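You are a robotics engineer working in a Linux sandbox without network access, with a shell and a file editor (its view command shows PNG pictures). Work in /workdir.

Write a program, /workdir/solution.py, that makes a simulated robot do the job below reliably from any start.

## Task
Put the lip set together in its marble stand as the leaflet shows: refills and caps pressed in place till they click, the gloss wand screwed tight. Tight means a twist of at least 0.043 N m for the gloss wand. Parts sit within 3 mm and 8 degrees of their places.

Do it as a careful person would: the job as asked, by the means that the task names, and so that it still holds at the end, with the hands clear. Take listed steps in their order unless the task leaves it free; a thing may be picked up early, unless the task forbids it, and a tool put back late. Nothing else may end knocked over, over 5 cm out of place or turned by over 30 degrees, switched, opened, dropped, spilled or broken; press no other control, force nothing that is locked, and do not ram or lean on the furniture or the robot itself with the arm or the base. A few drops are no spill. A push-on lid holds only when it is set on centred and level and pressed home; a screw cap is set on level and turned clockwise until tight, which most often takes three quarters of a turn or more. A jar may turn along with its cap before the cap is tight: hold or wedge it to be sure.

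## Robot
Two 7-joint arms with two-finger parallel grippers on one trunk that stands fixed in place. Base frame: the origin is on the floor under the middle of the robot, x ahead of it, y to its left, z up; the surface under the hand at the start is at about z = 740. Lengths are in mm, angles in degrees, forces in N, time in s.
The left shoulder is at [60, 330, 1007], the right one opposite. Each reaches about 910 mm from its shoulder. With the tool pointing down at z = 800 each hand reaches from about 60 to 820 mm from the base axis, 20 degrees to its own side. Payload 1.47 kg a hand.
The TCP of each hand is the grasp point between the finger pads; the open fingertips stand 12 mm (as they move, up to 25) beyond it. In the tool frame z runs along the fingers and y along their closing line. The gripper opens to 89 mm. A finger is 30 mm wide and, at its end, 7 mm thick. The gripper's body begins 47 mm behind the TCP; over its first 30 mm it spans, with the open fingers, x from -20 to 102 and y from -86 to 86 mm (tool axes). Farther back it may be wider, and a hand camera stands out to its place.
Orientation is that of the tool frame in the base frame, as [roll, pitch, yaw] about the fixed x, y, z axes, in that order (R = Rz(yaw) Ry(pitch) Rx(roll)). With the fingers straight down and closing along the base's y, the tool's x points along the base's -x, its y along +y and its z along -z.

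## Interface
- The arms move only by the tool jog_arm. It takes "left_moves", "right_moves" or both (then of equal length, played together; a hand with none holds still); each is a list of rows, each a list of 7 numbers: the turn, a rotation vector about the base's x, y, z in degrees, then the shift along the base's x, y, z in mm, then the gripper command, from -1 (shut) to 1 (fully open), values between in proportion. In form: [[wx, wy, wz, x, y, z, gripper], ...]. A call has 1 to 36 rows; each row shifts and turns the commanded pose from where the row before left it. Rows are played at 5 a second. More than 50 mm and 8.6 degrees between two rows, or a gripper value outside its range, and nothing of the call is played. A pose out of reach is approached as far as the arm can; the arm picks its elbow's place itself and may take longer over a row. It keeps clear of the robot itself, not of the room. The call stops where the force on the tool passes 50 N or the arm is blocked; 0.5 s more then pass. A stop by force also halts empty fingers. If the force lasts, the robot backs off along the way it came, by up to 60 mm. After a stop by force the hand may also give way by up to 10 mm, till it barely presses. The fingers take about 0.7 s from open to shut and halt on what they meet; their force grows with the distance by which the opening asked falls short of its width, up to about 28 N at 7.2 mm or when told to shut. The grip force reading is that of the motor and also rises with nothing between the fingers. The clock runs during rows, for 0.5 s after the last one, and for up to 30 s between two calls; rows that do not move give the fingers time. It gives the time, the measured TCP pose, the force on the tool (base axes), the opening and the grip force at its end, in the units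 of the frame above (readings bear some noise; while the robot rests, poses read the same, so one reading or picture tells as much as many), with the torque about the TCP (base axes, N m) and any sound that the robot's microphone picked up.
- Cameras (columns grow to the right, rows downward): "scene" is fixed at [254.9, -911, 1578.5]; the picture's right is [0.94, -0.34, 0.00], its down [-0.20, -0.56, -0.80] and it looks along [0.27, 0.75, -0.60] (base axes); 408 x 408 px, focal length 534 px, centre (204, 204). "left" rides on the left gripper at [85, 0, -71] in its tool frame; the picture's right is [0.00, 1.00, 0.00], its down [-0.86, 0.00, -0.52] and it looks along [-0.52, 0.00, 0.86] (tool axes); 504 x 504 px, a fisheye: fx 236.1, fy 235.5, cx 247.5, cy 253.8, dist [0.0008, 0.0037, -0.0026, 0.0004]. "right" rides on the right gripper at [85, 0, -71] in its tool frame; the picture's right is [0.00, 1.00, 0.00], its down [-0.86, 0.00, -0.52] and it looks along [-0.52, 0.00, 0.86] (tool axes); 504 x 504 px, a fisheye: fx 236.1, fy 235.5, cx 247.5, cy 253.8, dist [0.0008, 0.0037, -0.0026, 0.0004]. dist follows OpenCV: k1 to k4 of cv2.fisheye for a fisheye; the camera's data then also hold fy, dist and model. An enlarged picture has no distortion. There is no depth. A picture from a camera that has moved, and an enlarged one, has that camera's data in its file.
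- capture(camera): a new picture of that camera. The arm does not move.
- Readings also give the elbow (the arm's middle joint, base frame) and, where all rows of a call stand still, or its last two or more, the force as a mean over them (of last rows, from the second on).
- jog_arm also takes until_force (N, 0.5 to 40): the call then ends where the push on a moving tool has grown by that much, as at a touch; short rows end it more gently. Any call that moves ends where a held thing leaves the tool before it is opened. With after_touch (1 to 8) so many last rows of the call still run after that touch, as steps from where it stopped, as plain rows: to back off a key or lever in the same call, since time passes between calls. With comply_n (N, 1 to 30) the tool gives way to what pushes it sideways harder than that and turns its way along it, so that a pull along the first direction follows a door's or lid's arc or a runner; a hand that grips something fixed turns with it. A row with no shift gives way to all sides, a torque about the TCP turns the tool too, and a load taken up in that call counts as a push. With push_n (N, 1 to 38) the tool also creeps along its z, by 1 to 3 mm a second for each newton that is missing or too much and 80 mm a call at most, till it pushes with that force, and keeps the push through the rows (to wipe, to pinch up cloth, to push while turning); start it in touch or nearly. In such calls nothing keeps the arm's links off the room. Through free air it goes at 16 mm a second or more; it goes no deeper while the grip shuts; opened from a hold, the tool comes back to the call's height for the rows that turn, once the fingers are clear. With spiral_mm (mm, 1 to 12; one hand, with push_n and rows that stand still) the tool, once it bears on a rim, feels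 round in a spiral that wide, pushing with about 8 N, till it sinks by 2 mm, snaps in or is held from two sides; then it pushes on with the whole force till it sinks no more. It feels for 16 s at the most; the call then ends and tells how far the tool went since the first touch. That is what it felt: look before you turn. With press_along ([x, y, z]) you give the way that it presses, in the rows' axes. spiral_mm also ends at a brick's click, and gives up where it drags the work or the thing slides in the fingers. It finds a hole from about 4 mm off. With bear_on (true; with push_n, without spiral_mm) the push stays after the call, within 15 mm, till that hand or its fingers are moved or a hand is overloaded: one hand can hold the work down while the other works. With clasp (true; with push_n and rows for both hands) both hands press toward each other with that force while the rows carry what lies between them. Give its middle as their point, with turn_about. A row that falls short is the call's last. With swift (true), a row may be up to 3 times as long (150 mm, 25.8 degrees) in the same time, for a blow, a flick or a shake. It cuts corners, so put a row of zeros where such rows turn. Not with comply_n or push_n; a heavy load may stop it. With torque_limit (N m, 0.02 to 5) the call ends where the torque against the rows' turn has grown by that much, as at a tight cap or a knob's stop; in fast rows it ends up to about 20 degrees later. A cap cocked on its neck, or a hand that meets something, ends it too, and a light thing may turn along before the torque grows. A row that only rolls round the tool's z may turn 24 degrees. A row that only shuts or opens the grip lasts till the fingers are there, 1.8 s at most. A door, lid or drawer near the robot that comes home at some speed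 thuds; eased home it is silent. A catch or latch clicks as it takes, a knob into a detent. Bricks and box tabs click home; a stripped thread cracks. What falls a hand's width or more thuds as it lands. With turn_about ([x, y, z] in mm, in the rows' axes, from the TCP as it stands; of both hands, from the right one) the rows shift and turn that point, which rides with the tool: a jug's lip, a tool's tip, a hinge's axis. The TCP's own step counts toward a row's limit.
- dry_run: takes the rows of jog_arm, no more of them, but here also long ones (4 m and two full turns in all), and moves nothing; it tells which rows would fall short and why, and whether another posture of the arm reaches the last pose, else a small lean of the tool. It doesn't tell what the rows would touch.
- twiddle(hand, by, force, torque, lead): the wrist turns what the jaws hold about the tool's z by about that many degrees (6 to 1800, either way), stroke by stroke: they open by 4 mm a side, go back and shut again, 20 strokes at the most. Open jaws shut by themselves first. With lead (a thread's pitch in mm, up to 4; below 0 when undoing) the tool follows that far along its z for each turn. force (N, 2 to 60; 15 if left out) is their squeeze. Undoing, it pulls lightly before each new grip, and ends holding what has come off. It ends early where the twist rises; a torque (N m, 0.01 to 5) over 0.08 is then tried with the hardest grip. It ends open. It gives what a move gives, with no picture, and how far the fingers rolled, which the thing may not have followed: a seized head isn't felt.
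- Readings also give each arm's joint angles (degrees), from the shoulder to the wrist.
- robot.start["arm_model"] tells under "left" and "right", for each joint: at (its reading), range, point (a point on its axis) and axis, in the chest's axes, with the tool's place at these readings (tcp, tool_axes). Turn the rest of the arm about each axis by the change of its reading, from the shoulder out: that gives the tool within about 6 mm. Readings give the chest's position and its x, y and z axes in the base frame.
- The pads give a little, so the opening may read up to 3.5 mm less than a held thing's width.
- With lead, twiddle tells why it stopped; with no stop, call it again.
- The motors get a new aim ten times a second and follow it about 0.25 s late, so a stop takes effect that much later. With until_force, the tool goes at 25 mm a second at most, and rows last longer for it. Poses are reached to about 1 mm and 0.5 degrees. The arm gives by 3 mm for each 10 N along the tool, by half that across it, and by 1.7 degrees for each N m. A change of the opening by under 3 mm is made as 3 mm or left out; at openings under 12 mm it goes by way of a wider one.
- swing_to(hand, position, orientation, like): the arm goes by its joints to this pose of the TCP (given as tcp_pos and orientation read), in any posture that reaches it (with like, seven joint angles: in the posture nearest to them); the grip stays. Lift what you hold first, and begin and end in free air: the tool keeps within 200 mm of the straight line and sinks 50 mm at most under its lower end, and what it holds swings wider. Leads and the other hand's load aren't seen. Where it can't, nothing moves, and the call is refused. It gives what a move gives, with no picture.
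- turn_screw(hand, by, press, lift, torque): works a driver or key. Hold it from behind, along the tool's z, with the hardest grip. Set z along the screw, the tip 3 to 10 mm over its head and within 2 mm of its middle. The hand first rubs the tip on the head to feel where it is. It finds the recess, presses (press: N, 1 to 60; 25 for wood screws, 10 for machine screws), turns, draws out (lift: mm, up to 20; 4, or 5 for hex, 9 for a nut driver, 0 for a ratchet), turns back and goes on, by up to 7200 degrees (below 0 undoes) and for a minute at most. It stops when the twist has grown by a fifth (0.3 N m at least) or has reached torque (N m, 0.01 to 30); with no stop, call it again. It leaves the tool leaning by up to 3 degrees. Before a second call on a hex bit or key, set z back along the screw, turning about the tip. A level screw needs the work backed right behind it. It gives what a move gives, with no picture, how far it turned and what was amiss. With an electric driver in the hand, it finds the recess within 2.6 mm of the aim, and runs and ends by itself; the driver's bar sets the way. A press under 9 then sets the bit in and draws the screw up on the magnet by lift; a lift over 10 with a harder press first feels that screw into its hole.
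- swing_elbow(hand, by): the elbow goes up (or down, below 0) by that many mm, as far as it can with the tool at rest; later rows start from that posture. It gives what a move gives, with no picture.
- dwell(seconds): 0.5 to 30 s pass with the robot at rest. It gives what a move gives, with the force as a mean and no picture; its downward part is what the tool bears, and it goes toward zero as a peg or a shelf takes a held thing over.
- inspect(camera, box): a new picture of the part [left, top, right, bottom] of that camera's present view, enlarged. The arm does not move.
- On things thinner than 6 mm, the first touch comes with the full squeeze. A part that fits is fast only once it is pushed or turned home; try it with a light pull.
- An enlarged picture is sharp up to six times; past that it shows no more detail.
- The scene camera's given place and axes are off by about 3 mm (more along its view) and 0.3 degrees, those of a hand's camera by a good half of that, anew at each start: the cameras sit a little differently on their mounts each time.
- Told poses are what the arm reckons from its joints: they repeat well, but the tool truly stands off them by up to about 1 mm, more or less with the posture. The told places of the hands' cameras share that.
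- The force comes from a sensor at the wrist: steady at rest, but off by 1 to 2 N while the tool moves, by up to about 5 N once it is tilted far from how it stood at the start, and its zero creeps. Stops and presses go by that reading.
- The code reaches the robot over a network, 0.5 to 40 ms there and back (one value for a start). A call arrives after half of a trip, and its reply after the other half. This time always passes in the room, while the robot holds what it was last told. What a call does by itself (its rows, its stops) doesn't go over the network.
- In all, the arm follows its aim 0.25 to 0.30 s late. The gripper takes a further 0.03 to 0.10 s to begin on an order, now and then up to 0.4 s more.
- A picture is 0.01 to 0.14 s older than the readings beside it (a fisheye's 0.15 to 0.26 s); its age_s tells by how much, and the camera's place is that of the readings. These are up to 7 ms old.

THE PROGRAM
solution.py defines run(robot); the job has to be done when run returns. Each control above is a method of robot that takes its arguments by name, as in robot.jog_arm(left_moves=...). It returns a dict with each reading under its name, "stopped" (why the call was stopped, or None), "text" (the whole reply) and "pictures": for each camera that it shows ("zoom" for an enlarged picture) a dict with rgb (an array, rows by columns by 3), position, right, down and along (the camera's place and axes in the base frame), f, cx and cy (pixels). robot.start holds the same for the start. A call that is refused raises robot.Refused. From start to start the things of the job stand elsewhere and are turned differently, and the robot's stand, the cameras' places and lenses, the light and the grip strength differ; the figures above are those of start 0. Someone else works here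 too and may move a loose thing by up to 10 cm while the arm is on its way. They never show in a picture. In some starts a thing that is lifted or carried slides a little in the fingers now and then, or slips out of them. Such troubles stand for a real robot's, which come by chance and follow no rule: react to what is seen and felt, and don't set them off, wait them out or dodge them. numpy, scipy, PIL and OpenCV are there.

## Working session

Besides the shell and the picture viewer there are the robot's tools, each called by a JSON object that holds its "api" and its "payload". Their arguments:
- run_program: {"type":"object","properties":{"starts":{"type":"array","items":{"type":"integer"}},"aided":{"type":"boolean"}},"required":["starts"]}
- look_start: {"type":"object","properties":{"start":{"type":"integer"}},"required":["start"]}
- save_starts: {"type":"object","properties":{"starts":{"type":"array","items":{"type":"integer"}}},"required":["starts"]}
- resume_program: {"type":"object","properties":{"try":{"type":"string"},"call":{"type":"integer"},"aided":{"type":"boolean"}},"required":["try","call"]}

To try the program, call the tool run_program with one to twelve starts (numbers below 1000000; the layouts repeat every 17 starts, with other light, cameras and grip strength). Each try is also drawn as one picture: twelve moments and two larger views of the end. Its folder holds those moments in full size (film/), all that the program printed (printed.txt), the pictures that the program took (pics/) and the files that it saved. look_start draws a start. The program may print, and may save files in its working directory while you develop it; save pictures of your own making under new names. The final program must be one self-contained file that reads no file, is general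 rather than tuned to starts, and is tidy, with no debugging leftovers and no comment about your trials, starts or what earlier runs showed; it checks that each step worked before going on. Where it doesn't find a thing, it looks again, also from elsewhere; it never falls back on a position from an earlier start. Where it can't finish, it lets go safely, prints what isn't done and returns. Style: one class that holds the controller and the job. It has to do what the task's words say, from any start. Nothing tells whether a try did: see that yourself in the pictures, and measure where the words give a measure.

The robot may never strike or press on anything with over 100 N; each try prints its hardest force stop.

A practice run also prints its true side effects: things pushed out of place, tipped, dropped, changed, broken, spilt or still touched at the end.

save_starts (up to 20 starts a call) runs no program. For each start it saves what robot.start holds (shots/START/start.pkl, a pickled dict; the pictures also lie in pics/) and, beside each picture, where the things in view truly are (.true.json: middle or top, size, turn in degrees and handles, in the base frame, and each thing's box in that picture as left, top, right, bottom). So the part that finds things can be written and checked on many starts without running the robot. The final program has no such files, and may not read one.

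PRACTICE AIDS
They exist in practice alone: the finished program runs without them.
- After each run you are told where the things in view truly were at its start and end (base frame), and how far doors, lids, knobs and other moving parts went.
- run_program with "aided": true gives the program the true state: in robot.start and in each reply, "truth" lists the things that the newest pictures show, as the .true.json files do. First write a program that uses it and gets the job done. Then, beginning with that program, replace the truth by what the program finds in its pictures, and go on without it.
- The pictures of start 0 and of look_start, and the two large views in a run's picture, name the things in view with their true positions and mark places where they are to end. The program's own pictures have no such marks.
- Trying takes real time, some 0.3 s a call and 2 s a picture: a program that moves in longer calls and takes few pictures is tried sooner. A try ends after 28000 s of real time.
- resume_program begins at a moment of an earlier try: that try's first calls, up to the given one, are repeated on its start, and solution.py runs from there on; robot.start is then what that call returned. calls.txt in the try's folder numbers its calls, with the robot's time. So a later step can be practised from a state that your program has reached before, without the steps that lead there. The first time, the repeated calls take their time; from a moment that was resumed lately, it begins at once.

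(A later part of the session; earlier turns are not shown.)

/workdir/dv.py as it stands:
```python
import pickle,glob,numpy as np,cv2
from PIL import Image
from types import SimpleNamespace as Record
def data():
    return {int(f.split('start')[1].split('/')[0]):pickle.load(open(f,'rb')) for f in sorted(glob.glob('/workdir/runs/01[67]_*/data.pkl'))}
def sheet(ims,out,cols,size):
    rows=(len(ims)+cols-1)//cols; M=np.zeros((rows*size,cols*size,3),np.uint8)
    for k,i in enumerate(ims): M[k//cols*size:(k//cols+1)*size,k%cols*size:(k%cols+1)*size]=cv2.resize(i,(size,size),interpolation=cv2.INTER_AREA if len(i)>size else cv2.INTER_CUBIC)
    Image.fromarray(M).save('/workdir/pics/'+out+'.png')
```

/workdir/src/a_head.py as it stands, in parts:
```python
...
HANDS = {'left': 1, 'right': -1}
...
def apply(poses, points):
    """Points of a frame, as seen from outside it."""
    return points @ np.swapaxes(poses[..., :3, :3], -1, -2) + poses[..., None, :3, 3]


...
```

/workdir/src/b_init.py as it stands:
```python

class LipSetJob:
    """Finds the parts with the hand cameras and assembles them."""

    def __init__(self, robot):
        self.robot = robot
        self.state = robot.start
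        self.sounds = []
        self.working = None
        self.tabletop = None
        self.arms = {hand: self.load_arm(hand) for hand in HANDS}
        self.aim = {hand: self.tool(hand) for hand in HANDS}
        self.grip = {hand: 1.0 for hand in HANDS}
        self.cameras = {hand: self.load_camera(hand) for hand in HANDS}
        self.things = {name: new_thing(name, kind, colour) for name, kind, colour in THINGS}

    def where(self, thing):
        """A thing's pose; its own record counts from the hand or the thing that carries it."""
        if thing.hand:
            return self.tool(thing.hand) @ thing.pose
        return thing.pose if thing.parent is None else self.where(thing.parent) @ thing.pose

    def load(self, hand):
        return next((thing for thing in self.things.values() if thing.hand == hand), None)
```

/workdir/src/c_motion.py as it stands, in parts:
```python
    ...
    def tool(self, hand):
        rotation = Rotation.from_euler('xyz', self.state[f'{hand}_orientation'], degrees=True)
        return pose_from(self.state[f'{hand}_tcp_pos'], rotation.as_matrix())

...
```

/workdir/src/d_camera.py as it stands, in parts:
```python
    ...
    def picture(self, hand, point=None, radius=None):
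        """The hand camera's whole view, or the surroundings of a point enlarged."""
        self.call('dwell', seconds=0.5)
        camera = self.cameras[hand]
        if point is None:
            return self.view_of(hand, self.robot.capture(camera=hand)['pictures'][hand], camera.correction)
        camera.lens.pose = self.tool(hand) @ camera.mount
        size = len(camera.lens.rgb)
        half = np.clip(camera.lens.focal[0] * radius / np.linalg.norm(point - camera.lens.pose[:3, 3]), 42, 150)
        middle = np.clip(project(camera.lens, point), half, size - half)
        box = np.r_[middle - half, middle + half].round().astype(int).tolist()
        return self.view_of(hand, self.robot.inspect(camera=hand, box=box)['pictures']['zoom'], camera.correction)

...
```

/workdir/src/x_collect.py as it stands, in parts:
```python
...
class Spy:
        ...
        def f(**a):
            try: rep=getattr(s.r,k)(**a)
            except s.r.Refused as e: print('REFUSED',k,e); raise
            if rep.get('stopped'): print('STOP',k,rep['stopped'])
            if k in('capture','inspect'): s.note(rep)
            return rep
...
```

View /workdir/pics/m1.png

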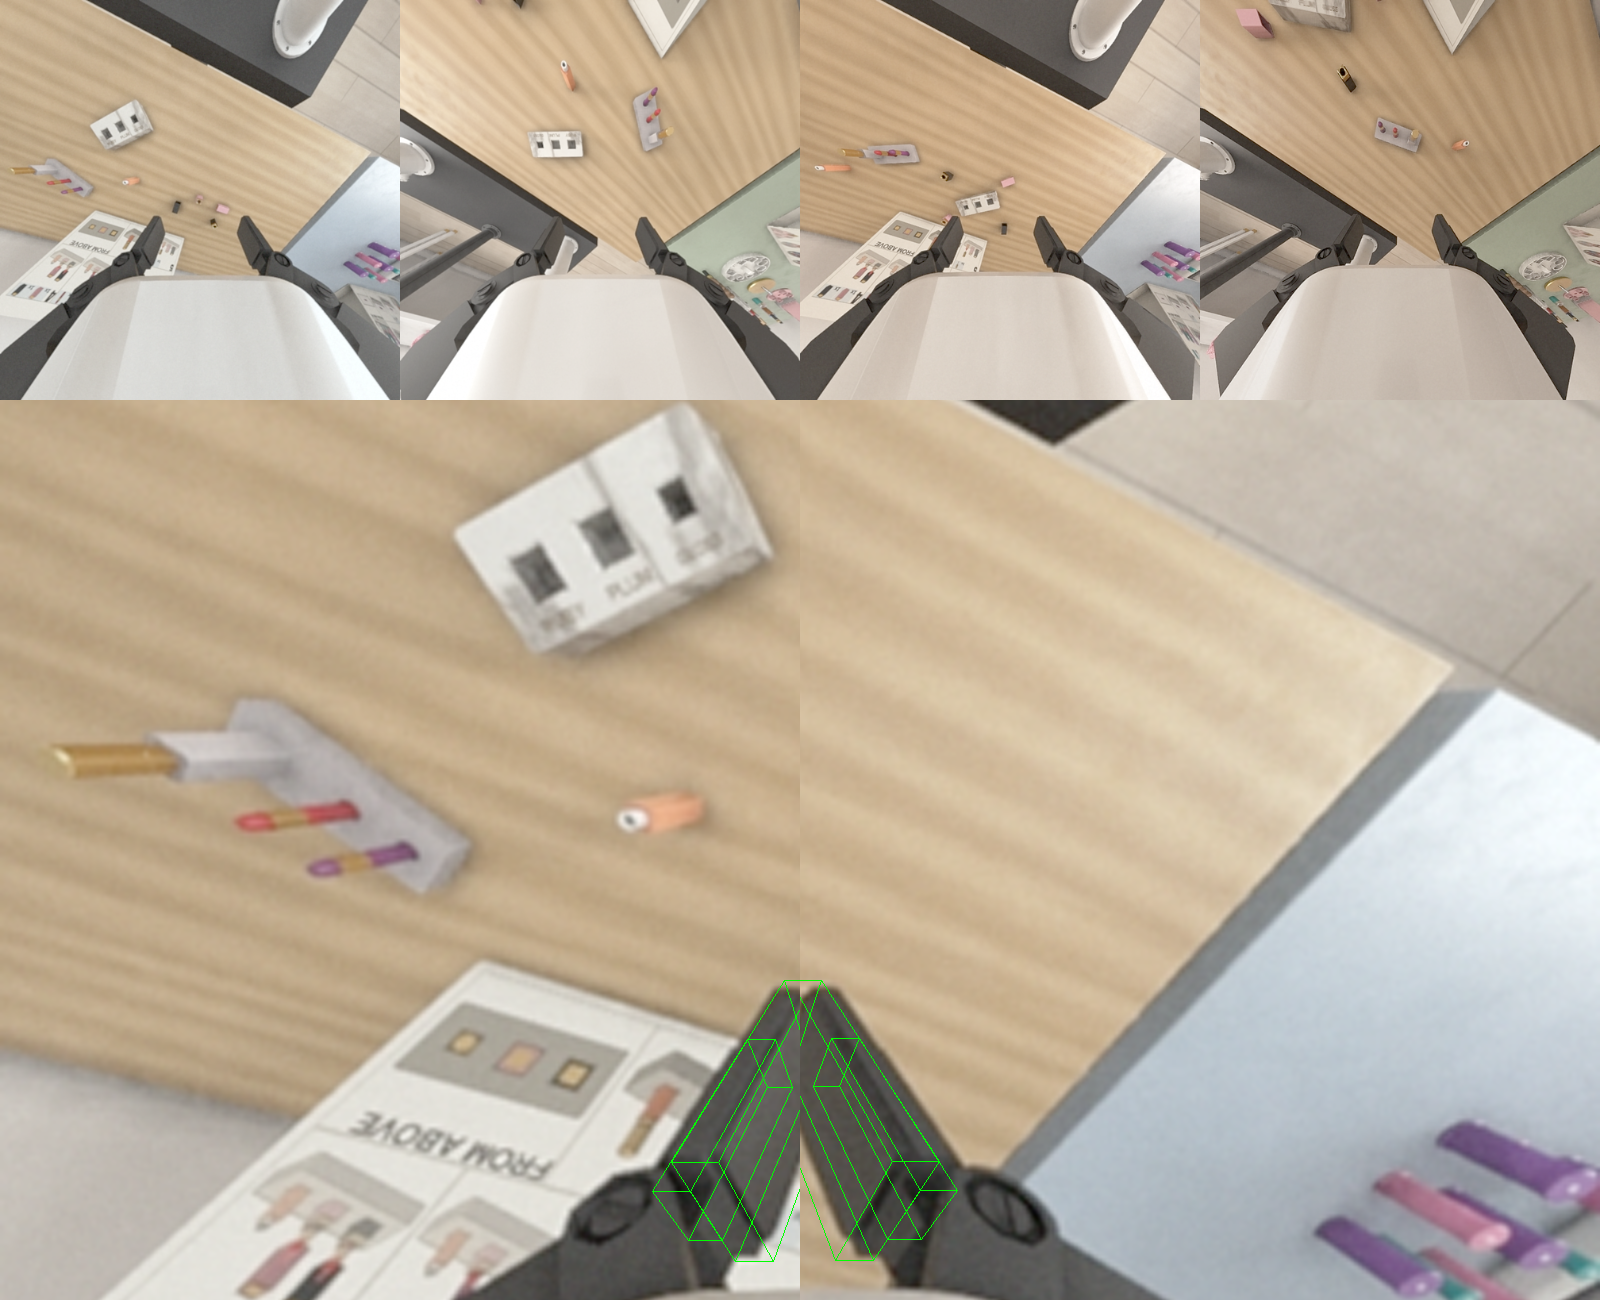

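```bash
cd /workdir/src && sed -i 's/, 42, 150)/, 42, 115)/' d_camera.py && cat > x_fing.py <<'EOF'

import pickle
def run(robot):
    j=LipSetJob(robot); log=[]
    for h in HANDS:
        for s in (-1,1):
            log.append(('finger',dict(vars(j.picture(h,apply(j.tool(h),np.array([[0,48*s,-5.]]))[0],26))),None))
    pickle.dump(log,open('fing.pkl','wb'))
EOF
cat a_head.py a2_things.py a3_fit.py b_init.py c_motion.py d_camera.py x_fing.py > ../solution.py
```

```text
(no output)
```

{"api": "run_program", "payload": {"starts": [102,103,104,105,106,107,109,110]}}

```text
start 102: the program ran to its end; ended at 4 s after 8 calls; force stops 0; side effects: none; picture: runs/018_start102/film.png
truly, at the start (base frame, mm): marble lipstick stand middle [520.0, 128.0, 753.0], turned 40.0 degrees; lipstick case middle [780.0, -71.0, 762.0], turned -34.0 degrees; lipstick case middle [644.0, 331.0, 762.0], turned 54.0 degrees; lip gloss tube middle [779.0, 12.0, 772.0], turned -103.0 degrees; lipstick refill middle [607.0, -211.0, 778.0], turned -124.0 degrees; square lipstick cap middle [674.0, 189.0, 752.0], turned 85.0 degrees; lipstick refill middle [632.0, -175.0, 778.0], turned -124.0 degrees; square lipstick cap middle [686.0, -90.0, 752.0], turned 64.0 degrees; gloss wand middle [576.0, -258.0, 799.0], turned -124.0 degrees
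truly, at the end (base frame, mm): marble lipstick stand middle [520.0, 128.0, 753.0], turned 40.0 degrees; lipstick case middle [780.0, -71.0, 762.0], turned -34.0 degrees; lipstick case middle [644.0, 331.0, 762.0], turned 54.0 degrees; lip gloss tube middle [779.0, 12.0, 772.0], turned -103.0 degrees; lipstick refill middle [607.0, -211.0, 778.0], turned -124.0 degrees; square lipstick cap middle [674.0, 189.0, 752.0], turned 85.0 degrees; lipstick refill middle [632.0, -175.0, 778.0], turned -124.0 degrees; square lipstick cap middle [686.0, -90.0, 752.0], turned 64.0 degrees; gloss wand middle [576.0, -258.0, 799.0], turned -124.0 degrees

start 103: the program ran to its end; ended at 4 s after 8 calls; force stops 0; side effects: none; picture: runs/018_start103/film.png
truly, at the start (base frame, mm): marble lipstick stand middle [436.0, -58.0, 753.0], turned 131.0 degrees; lipstick case middle [669.0, 357.0, 762.0], turned -45.0 degrees; lipstick case middle [583.0, 255.0, 762.0], turned 95.0 degrees; lip gloss tube middle [595.0, -5.0, 772.0], turned 93.0 degrees; lipstick refill middle [681.0, -241.0, 778.0], turned -117.0 degrees; square lipstick cap middle [652.0, 176.0, 752.0], turned 179.0 degrees; lipstick refill middle [701.0, -202.0, 778.0], turned -117.0 degrees; square lipstick cap middle [591.0, 364.0, 752.0], turned 91.0 degrees; gloss wand middle [656.0, -291.0, 799.0], turned -117.0 degrees; refill holder middle [678.0, -249.0, 771.0], turned -117.0 degrees
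truly, at the end (base frame, mm): marble lipstick stand middle [436.0, -58.0, 753.0], turned 131.0 degrees; lipstick case middle [669.0, 357.0, 762.0], turned -45.0 degrees; lipstick case middle [583.0, 255.0, 762.0], turned 95.0 degrees; lip gloss tube middle [595.0, -5.0, 772.0], turned 93.0 degrees; lipstick refill middle [681.0, -241.0, 778.0], turned -117.0 degrees; square lipstick cap middle [652.0, 176.0, 752.0], turned 179.0 degrees; lipstick refill middle [701.0, -202.0, 778.0], turned -117.0 degrees; square lipstick cap middle [591.0, 364.0, 752.0], turned 91.0 degrees; gloss wand middle [656.0, -291.0, 799.0], turned -117.0 degrees; refill holder middle [678.0, -249.0, 771.0], turned -117.0 degrees

start 104: the program ran to its end; ended at 4 s after 8 calls; force stops 0; side effects: none; picture: runs/018_start104/film.png
truly, at the start (base frame, mm): marble lipstick stand middle [736.0, -222.0, 753.0], turned -83.0 degrees; lipstick case middle [502.0, -103.0, 762.0], turned -104.0 degrees; lipstick case middle [575.0, 63.0, 762.0], turned 14.0 degrees; lip gloss tube middle [562.0, 137.0, 772.0], turned 63.0 degrees; lipstick refill middle [518.0, -259.0, 778.0], turned -54.0 degrees; square lipstick cap middle [701.0, -36.0, 752.0], turned 177.0 degrees; lipstick refill middle [492.0, -224.0, 778.0], turned -54.0 degrees; square lipstick cap middle [568.0, -61.0, 752.0], turned -145.0 degrees; gloss wand middle [551.0, -304.0, 799.0], turned -54.0 degrees; refill holder middle [523.0, -266.0, 771.0], turned -54.0 degrees
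truly, at the end (base frame, mm): marble lipstick stand middle [736.0, -222.0, 753.0], turned -83.0 degrees; lipstick case middle [502.0, -103.0, 762.0], turned -104.0 degrees; lipstick case middle [575.0, 63.0, 762.0], turned 14.0 degrees; lip gloss tube middle [562.0, 137.0, 772.0], turned 63.0 degrees; lipstick refill middle [518.0, -259.0, 778.0], turned -54.0 degrees; square lipstick cap middle [701.0, -36.0, 752.0], turned 177.0 degrees; lipstick refill middle [492.0, -224.0, 778.0], turned -54.0 degrees; square lipstick cap middle [568.0, -61.0, 752.0], turned -145.0 degrees; gloss wand middle [551.0, -304.0, 799.0], turned -54.0 degrees; refill holder middle [523.0, -266.0, 771.0], turned -54.0 degrees

start 105: the program ran to its end; ended at 4 s after 8 calls; force stops 0; side effects: none; picture: runs/018_start105/film.png
truly, at the start (base frame, mm): marble lipstick stand middle [639.0, 45.0, 753.0], turned 158.0 degrees; lipstick case middle [543.0, 254.0, 762.0], turned -39.0 degrees; lipstick case middle [455.0, 13.0, 762.0], turned -100.0 degrees; lip gloss tube middle [658.0, -284.0, 772.0], turned 48.0 degrees; lipstick refill middle [514.0, -249.0, 778.0], turned -128.0 degrees; square lipstick cap middle [759.0, 155.0, 752.0], turned -27.0 degrees; lipstick refill middle [541.0, -214.0, 778.0], turned -128.0 degrees; square lipstick cap middle [583.0, 163.0, 752.0], turned -89.0 degrees; gloss wand middle [480.0, -293.0, 799.0], turned -128.0 degrees; refill holder middle [510.0, -255.0, 771.0], turned -128.0 degrees
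truly, at the end (base frame, mm): marble lipstick stand middle [639.0, 45.0, 753.0], turned 158.0 degrees; lipstick case middle [543.0, 254.0, 762.0], turned -39.0 degrees; lipstick case middle [455.0, 13.0, 762.0], turned -100.0 degrees; lip gloss tube middle [658.0, -284.0, 772.0], turned 48.0 degrees; lipstick refill middle [514.0, -249.0, 778.0], turned -128.0 degrees; square lipstick cap middle [759.0, 155.0, 752.0], turned -27.0 degrees; lipstick refill middle [541.0, -214.0, 778.0], turned -128.0 degrees; square lipstick cap middle [583.0, 163.0, 752.0], turned -89.0 degrees; gloss wand middle [480.0, -293.0, 799.0], turned -128.0 degrees; refill holder middle [510.0, -255.0, 771.0], turned -128.0 degrees

start 106: the program ran to its end; ended at 4 s after 8 calls; force stops 0; side effects: none; picture: runs/018_start106/film.png
truly, at the start (base frame, mm): marble lipstick stand middle [384.0, 65.0, 753.0], turned 25.0 degrees; lipstick case middle [485.0, 192.0, 762.0], turned -89.0 degrees; lipstick case middle [783.0, 398.0, 762.0], turned -76.0 degrees; lip gloss tube middle [676.0, 274.0, 772.0], turned -90.0 degrees; lipstick refill middle [643.0, -36.0, 778.0], turned -62.0 degrees; square lipstick cap middle [620.0, 317.0, 752.0], turned 130.0 degrees; lipstick refill middle [622.0, 3.0, 778.0], turned -62.0 degrees; square lipstick cap middle [497.0, 338.0, 752.0], turned 55.0 degrees; gloss wand middle [669.0, -85.0, 799.0], turned -62.0 degrees; refill holder middle [646.0, -43.0, 771.0], turned -62.0 degrees; lip set leaflet middle [826.0, 42.0, 873.0], turned -91.0 degrees
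truly, at the end (base frame, mm): marble lipstick stand middle [384.0, 65.0, 753.0], turned 25.0 degrees; lipstick case middle [485.0, 192.0, 762.0], turned -89.0 degrees; lipstick case middle [783.0, 398.0, 762.0], turned -76.0 degrees; lip gloss tube middle [676.0, 274.0, 772.0], turned -90.0 degrees; lipstick refill middle [643.0, -36.0, 778.0], turned -62.0 degrees; square lipstick cap middle [620.0, 317.0, 752.0], turned 130.0 degrees; lipstick refill middle [622.0, 3.0, 778.0], turned -62.0 degrees; square lipstick cap middle [497.0, 338.0, 752.0], turned 55.0 degrees; gloss wand middle [669.0, -85.0, 799.0], turned -62.0 degrees; refill holder middle [646.0, -43.0, 771.0], turned -62.0 degrees; lip set leaflet middle [826.0, 42.0, 873.0], turned -91.0 degrees

start 107: the program ran to its end; ended at 4 s after 8 calls; force stops 0; side effects: none; picture: runs/018_start107/film.png
truly, at the start (base frame, mm): marble lipstick stand middle [570.0, 62.0, 753.0], turned 41.0 degrees; lipstick case middle [504.0, -110.0, 762.0], turned -75.0 degrees; lipstick case middle [574.0, 283.0, 762.0], turned 100.0 degrees; lip gloss tube middle [445.0, -233.0, 772.0], turned 48.0 degrees; lipstick refill middle [684.0, -216.0, 778.0], turned -109.0 degrees; square lipstick cap middle [755.0, 159.0, 752.0], turned -149.0 degrees; lipstick refill middle [698.0, -175.0, 778.0], turned -109.0 degrees; square lipstick cap middle [655.0, 262.0, 752.0], turned 136.0 degrees; gloss wand middle [666.0, -269.0, 799.0], turned -109.0 degrees; refill holder middle [682.0, -224.0, 771.0], turned -109.0 degrees
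truly, at the end (base frame, mm): marble lipstick stand middle [570.0, 62.0, 753.0], turned 41.0 degrees; lipstick case middle [504.0, -110.0, 762.0], turned -75.0 degrees; lipstick case middle [574.0, 283.0, 762.0], turned 100.0 degrees; lip gloss tube middle [445.0, -233.0, 772.0], turned 48.0 degrees; lipstick refill middle [684.0, -216.0, 778.0], turned -109.0 degrees; square lipstick cap middle [755.0, 159.0, 752.0], turned -149.0 degrees; lipstick refill middle [698.0, -175.0, 778.0], turned -109.0 degrees; square lipstick cap middle [655.0, 262.0, 752.0], turned 136.0 degrees; gloss wand middle [666.0, -269.0, 799.0], turned -109.0 degrees; refill holder middle [682.0, -224.0, 771.0], turned -109.0 degrees

start 109: the program ran to its end; ended at 4 s after 8 calls; force stops 0; side effects: none; picture: runs/018_start109/film.png
truly, at the start (base frame, mm): marble lipstick stand middle [490.0, 29.0, 753.0], turned -46.0 degrees; lipstick case middle [617.0, 165.0, 762.0], turned -164.0 degrees; lipstick case middle [599.0, 277.0, 762.0], turned 12.0 degrees; lip gloss tube middle [679.0, -128.0, 772.0], turned 24.0 degrees; lipstick refill middle [588.0, -258.0, 778.0], turned -113.0 degrees; square lipstick cap middle [665.0, 19.0, 752.0], turned 176.0 degrees; lipstick refill middle [605.0, -217.0, 778.0], turned -113.0 degrees; square lipstick cap middle [694.0, 254.0, 752.0], turned -174.0 degrees; gloss wand middle [567.0, -310.0, 799.0], turned -113.0 degrees; refill holder middle [585.0, -265.0, 771.0], turned -113.0 degrees
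truly, at the end (base frame, mm): marble lipstick stand middle [490.0, 29.0, 753.0], turned -46.0 degrees; lipstick case middle [617.0, 165.0, 762.0], turned -164.0 degrees; lipstick case middle [599.0, 277.0, 762.0], turned 12.0 degrees; lip gloss tube middle [679.0, -128.0, 772.0], turned 24.0 degrees; lipstick refill middle [588.0, -258.0, 778.0], turned -113.0 degrees; square lipstick cap middle [665.0, 19.0, 752.0], turned 176.0 degrees; lipstick refill middle [605.0, -217.0, 778.0], turned -113.0 degrees; square lipstick cap middle [694.0, 254.0, 752.0], turned -174.0 degrees; gloss wand middle [567.0, -310.0, 799.0], turned -113.0 degrees; refill holder middle [585.0, -265.0, 771.0], turned -113.0 degrees

start 110: the program ran to its end; ended at 4 s after 8 calls; force stops 0; side effects: none; picture: runs/018_start110/film.png
truly, at the start (base frame, mm): marble lipstick stand middle [629.0, 183.0, 753.0], turned -57.0 degrees; lipstick case middle [558.0, 44.0, 762.0], turned 164.0 degrees; lipstick case middle [746.0, 71.0, 762.0], turned 143.0 degrees; lip gloss tube middle [659.0, -325.0, 772.0], turned -169.0 degrees; lipstick refill middle [546.0, -141.0, 778.0], turned -68.0 degrees; square lipstick cap middle [715.0, 333.0, 752.0], turned -164.0 degrees; lipstick refill middle [529.0, -101.0, 778.0], turned -68.0 degrees; square lipstick cap middle [501.0, 267.0, 752.0], turned -49.0 degrees; gloss wand middle [567.0, -193.0, 799.0], turned -68.0 degrees; refill holder middle [549.0, -149.0, 771.0], turned -68.0 degrees
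truly, at the end (base frame, mm): marble lipstick stand middle [629.0, 183.0, 753.0], turned -57.0 degrees; lipstick case middle [558.0, 44.0, 762.0], turned 164.0 degrees; lipstick case middle [746.0, 71.0, 762.0], turned 143.0 degrees; lip gloss tube middle [659.0, -325.0, 772.0], turned -169.0 degrees; lipstick refill middle [546.0, -141.0, 778.0], turned -68.0 degrees; square lipstick cap middle [715.0, 333.0, 752.0], turned -164.0 degrees; lipstick refill middle [529.0, -101.0, 778.0], turned -68.0 degrees; square lipstick cap middle [501.0, 267.0, 752.0], turned -49.0 degrees; gloss wand middle [567.0, -193.0, 799.0], turned -68.0 degrees; refill holder middle [549.0, -149.0, 771.0], turned -68.0 degrees
```

```bash
cd /workdir; python3 - <<'EOF'
from off import *
F={int(f.split('start')[1][:3]):[Record(**v) for _,v,_ in pickle.load(open(f,'rb'))] for f in sorted(glob.glob('runs/018*/fing.pkl'))}
ims=[]
for v in F[107][:2]+F[102][:2]+F[102][2:]:
    im=cv2.resize((255*np.clip(v.rgb/200.,0,1)**.55).astype(np.uint8),None,fx=1.5,fy=1.5,interpolation=cv2.INTER_CUBIC)
    ims.append(im)
print(v.focal,v.centre,v.rgb.shape)
sheet(ims,'m1',3,530)
EOF
```

```text
[753.3 753.3] [-161.8  -78.3] (504, 504, 3)
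```

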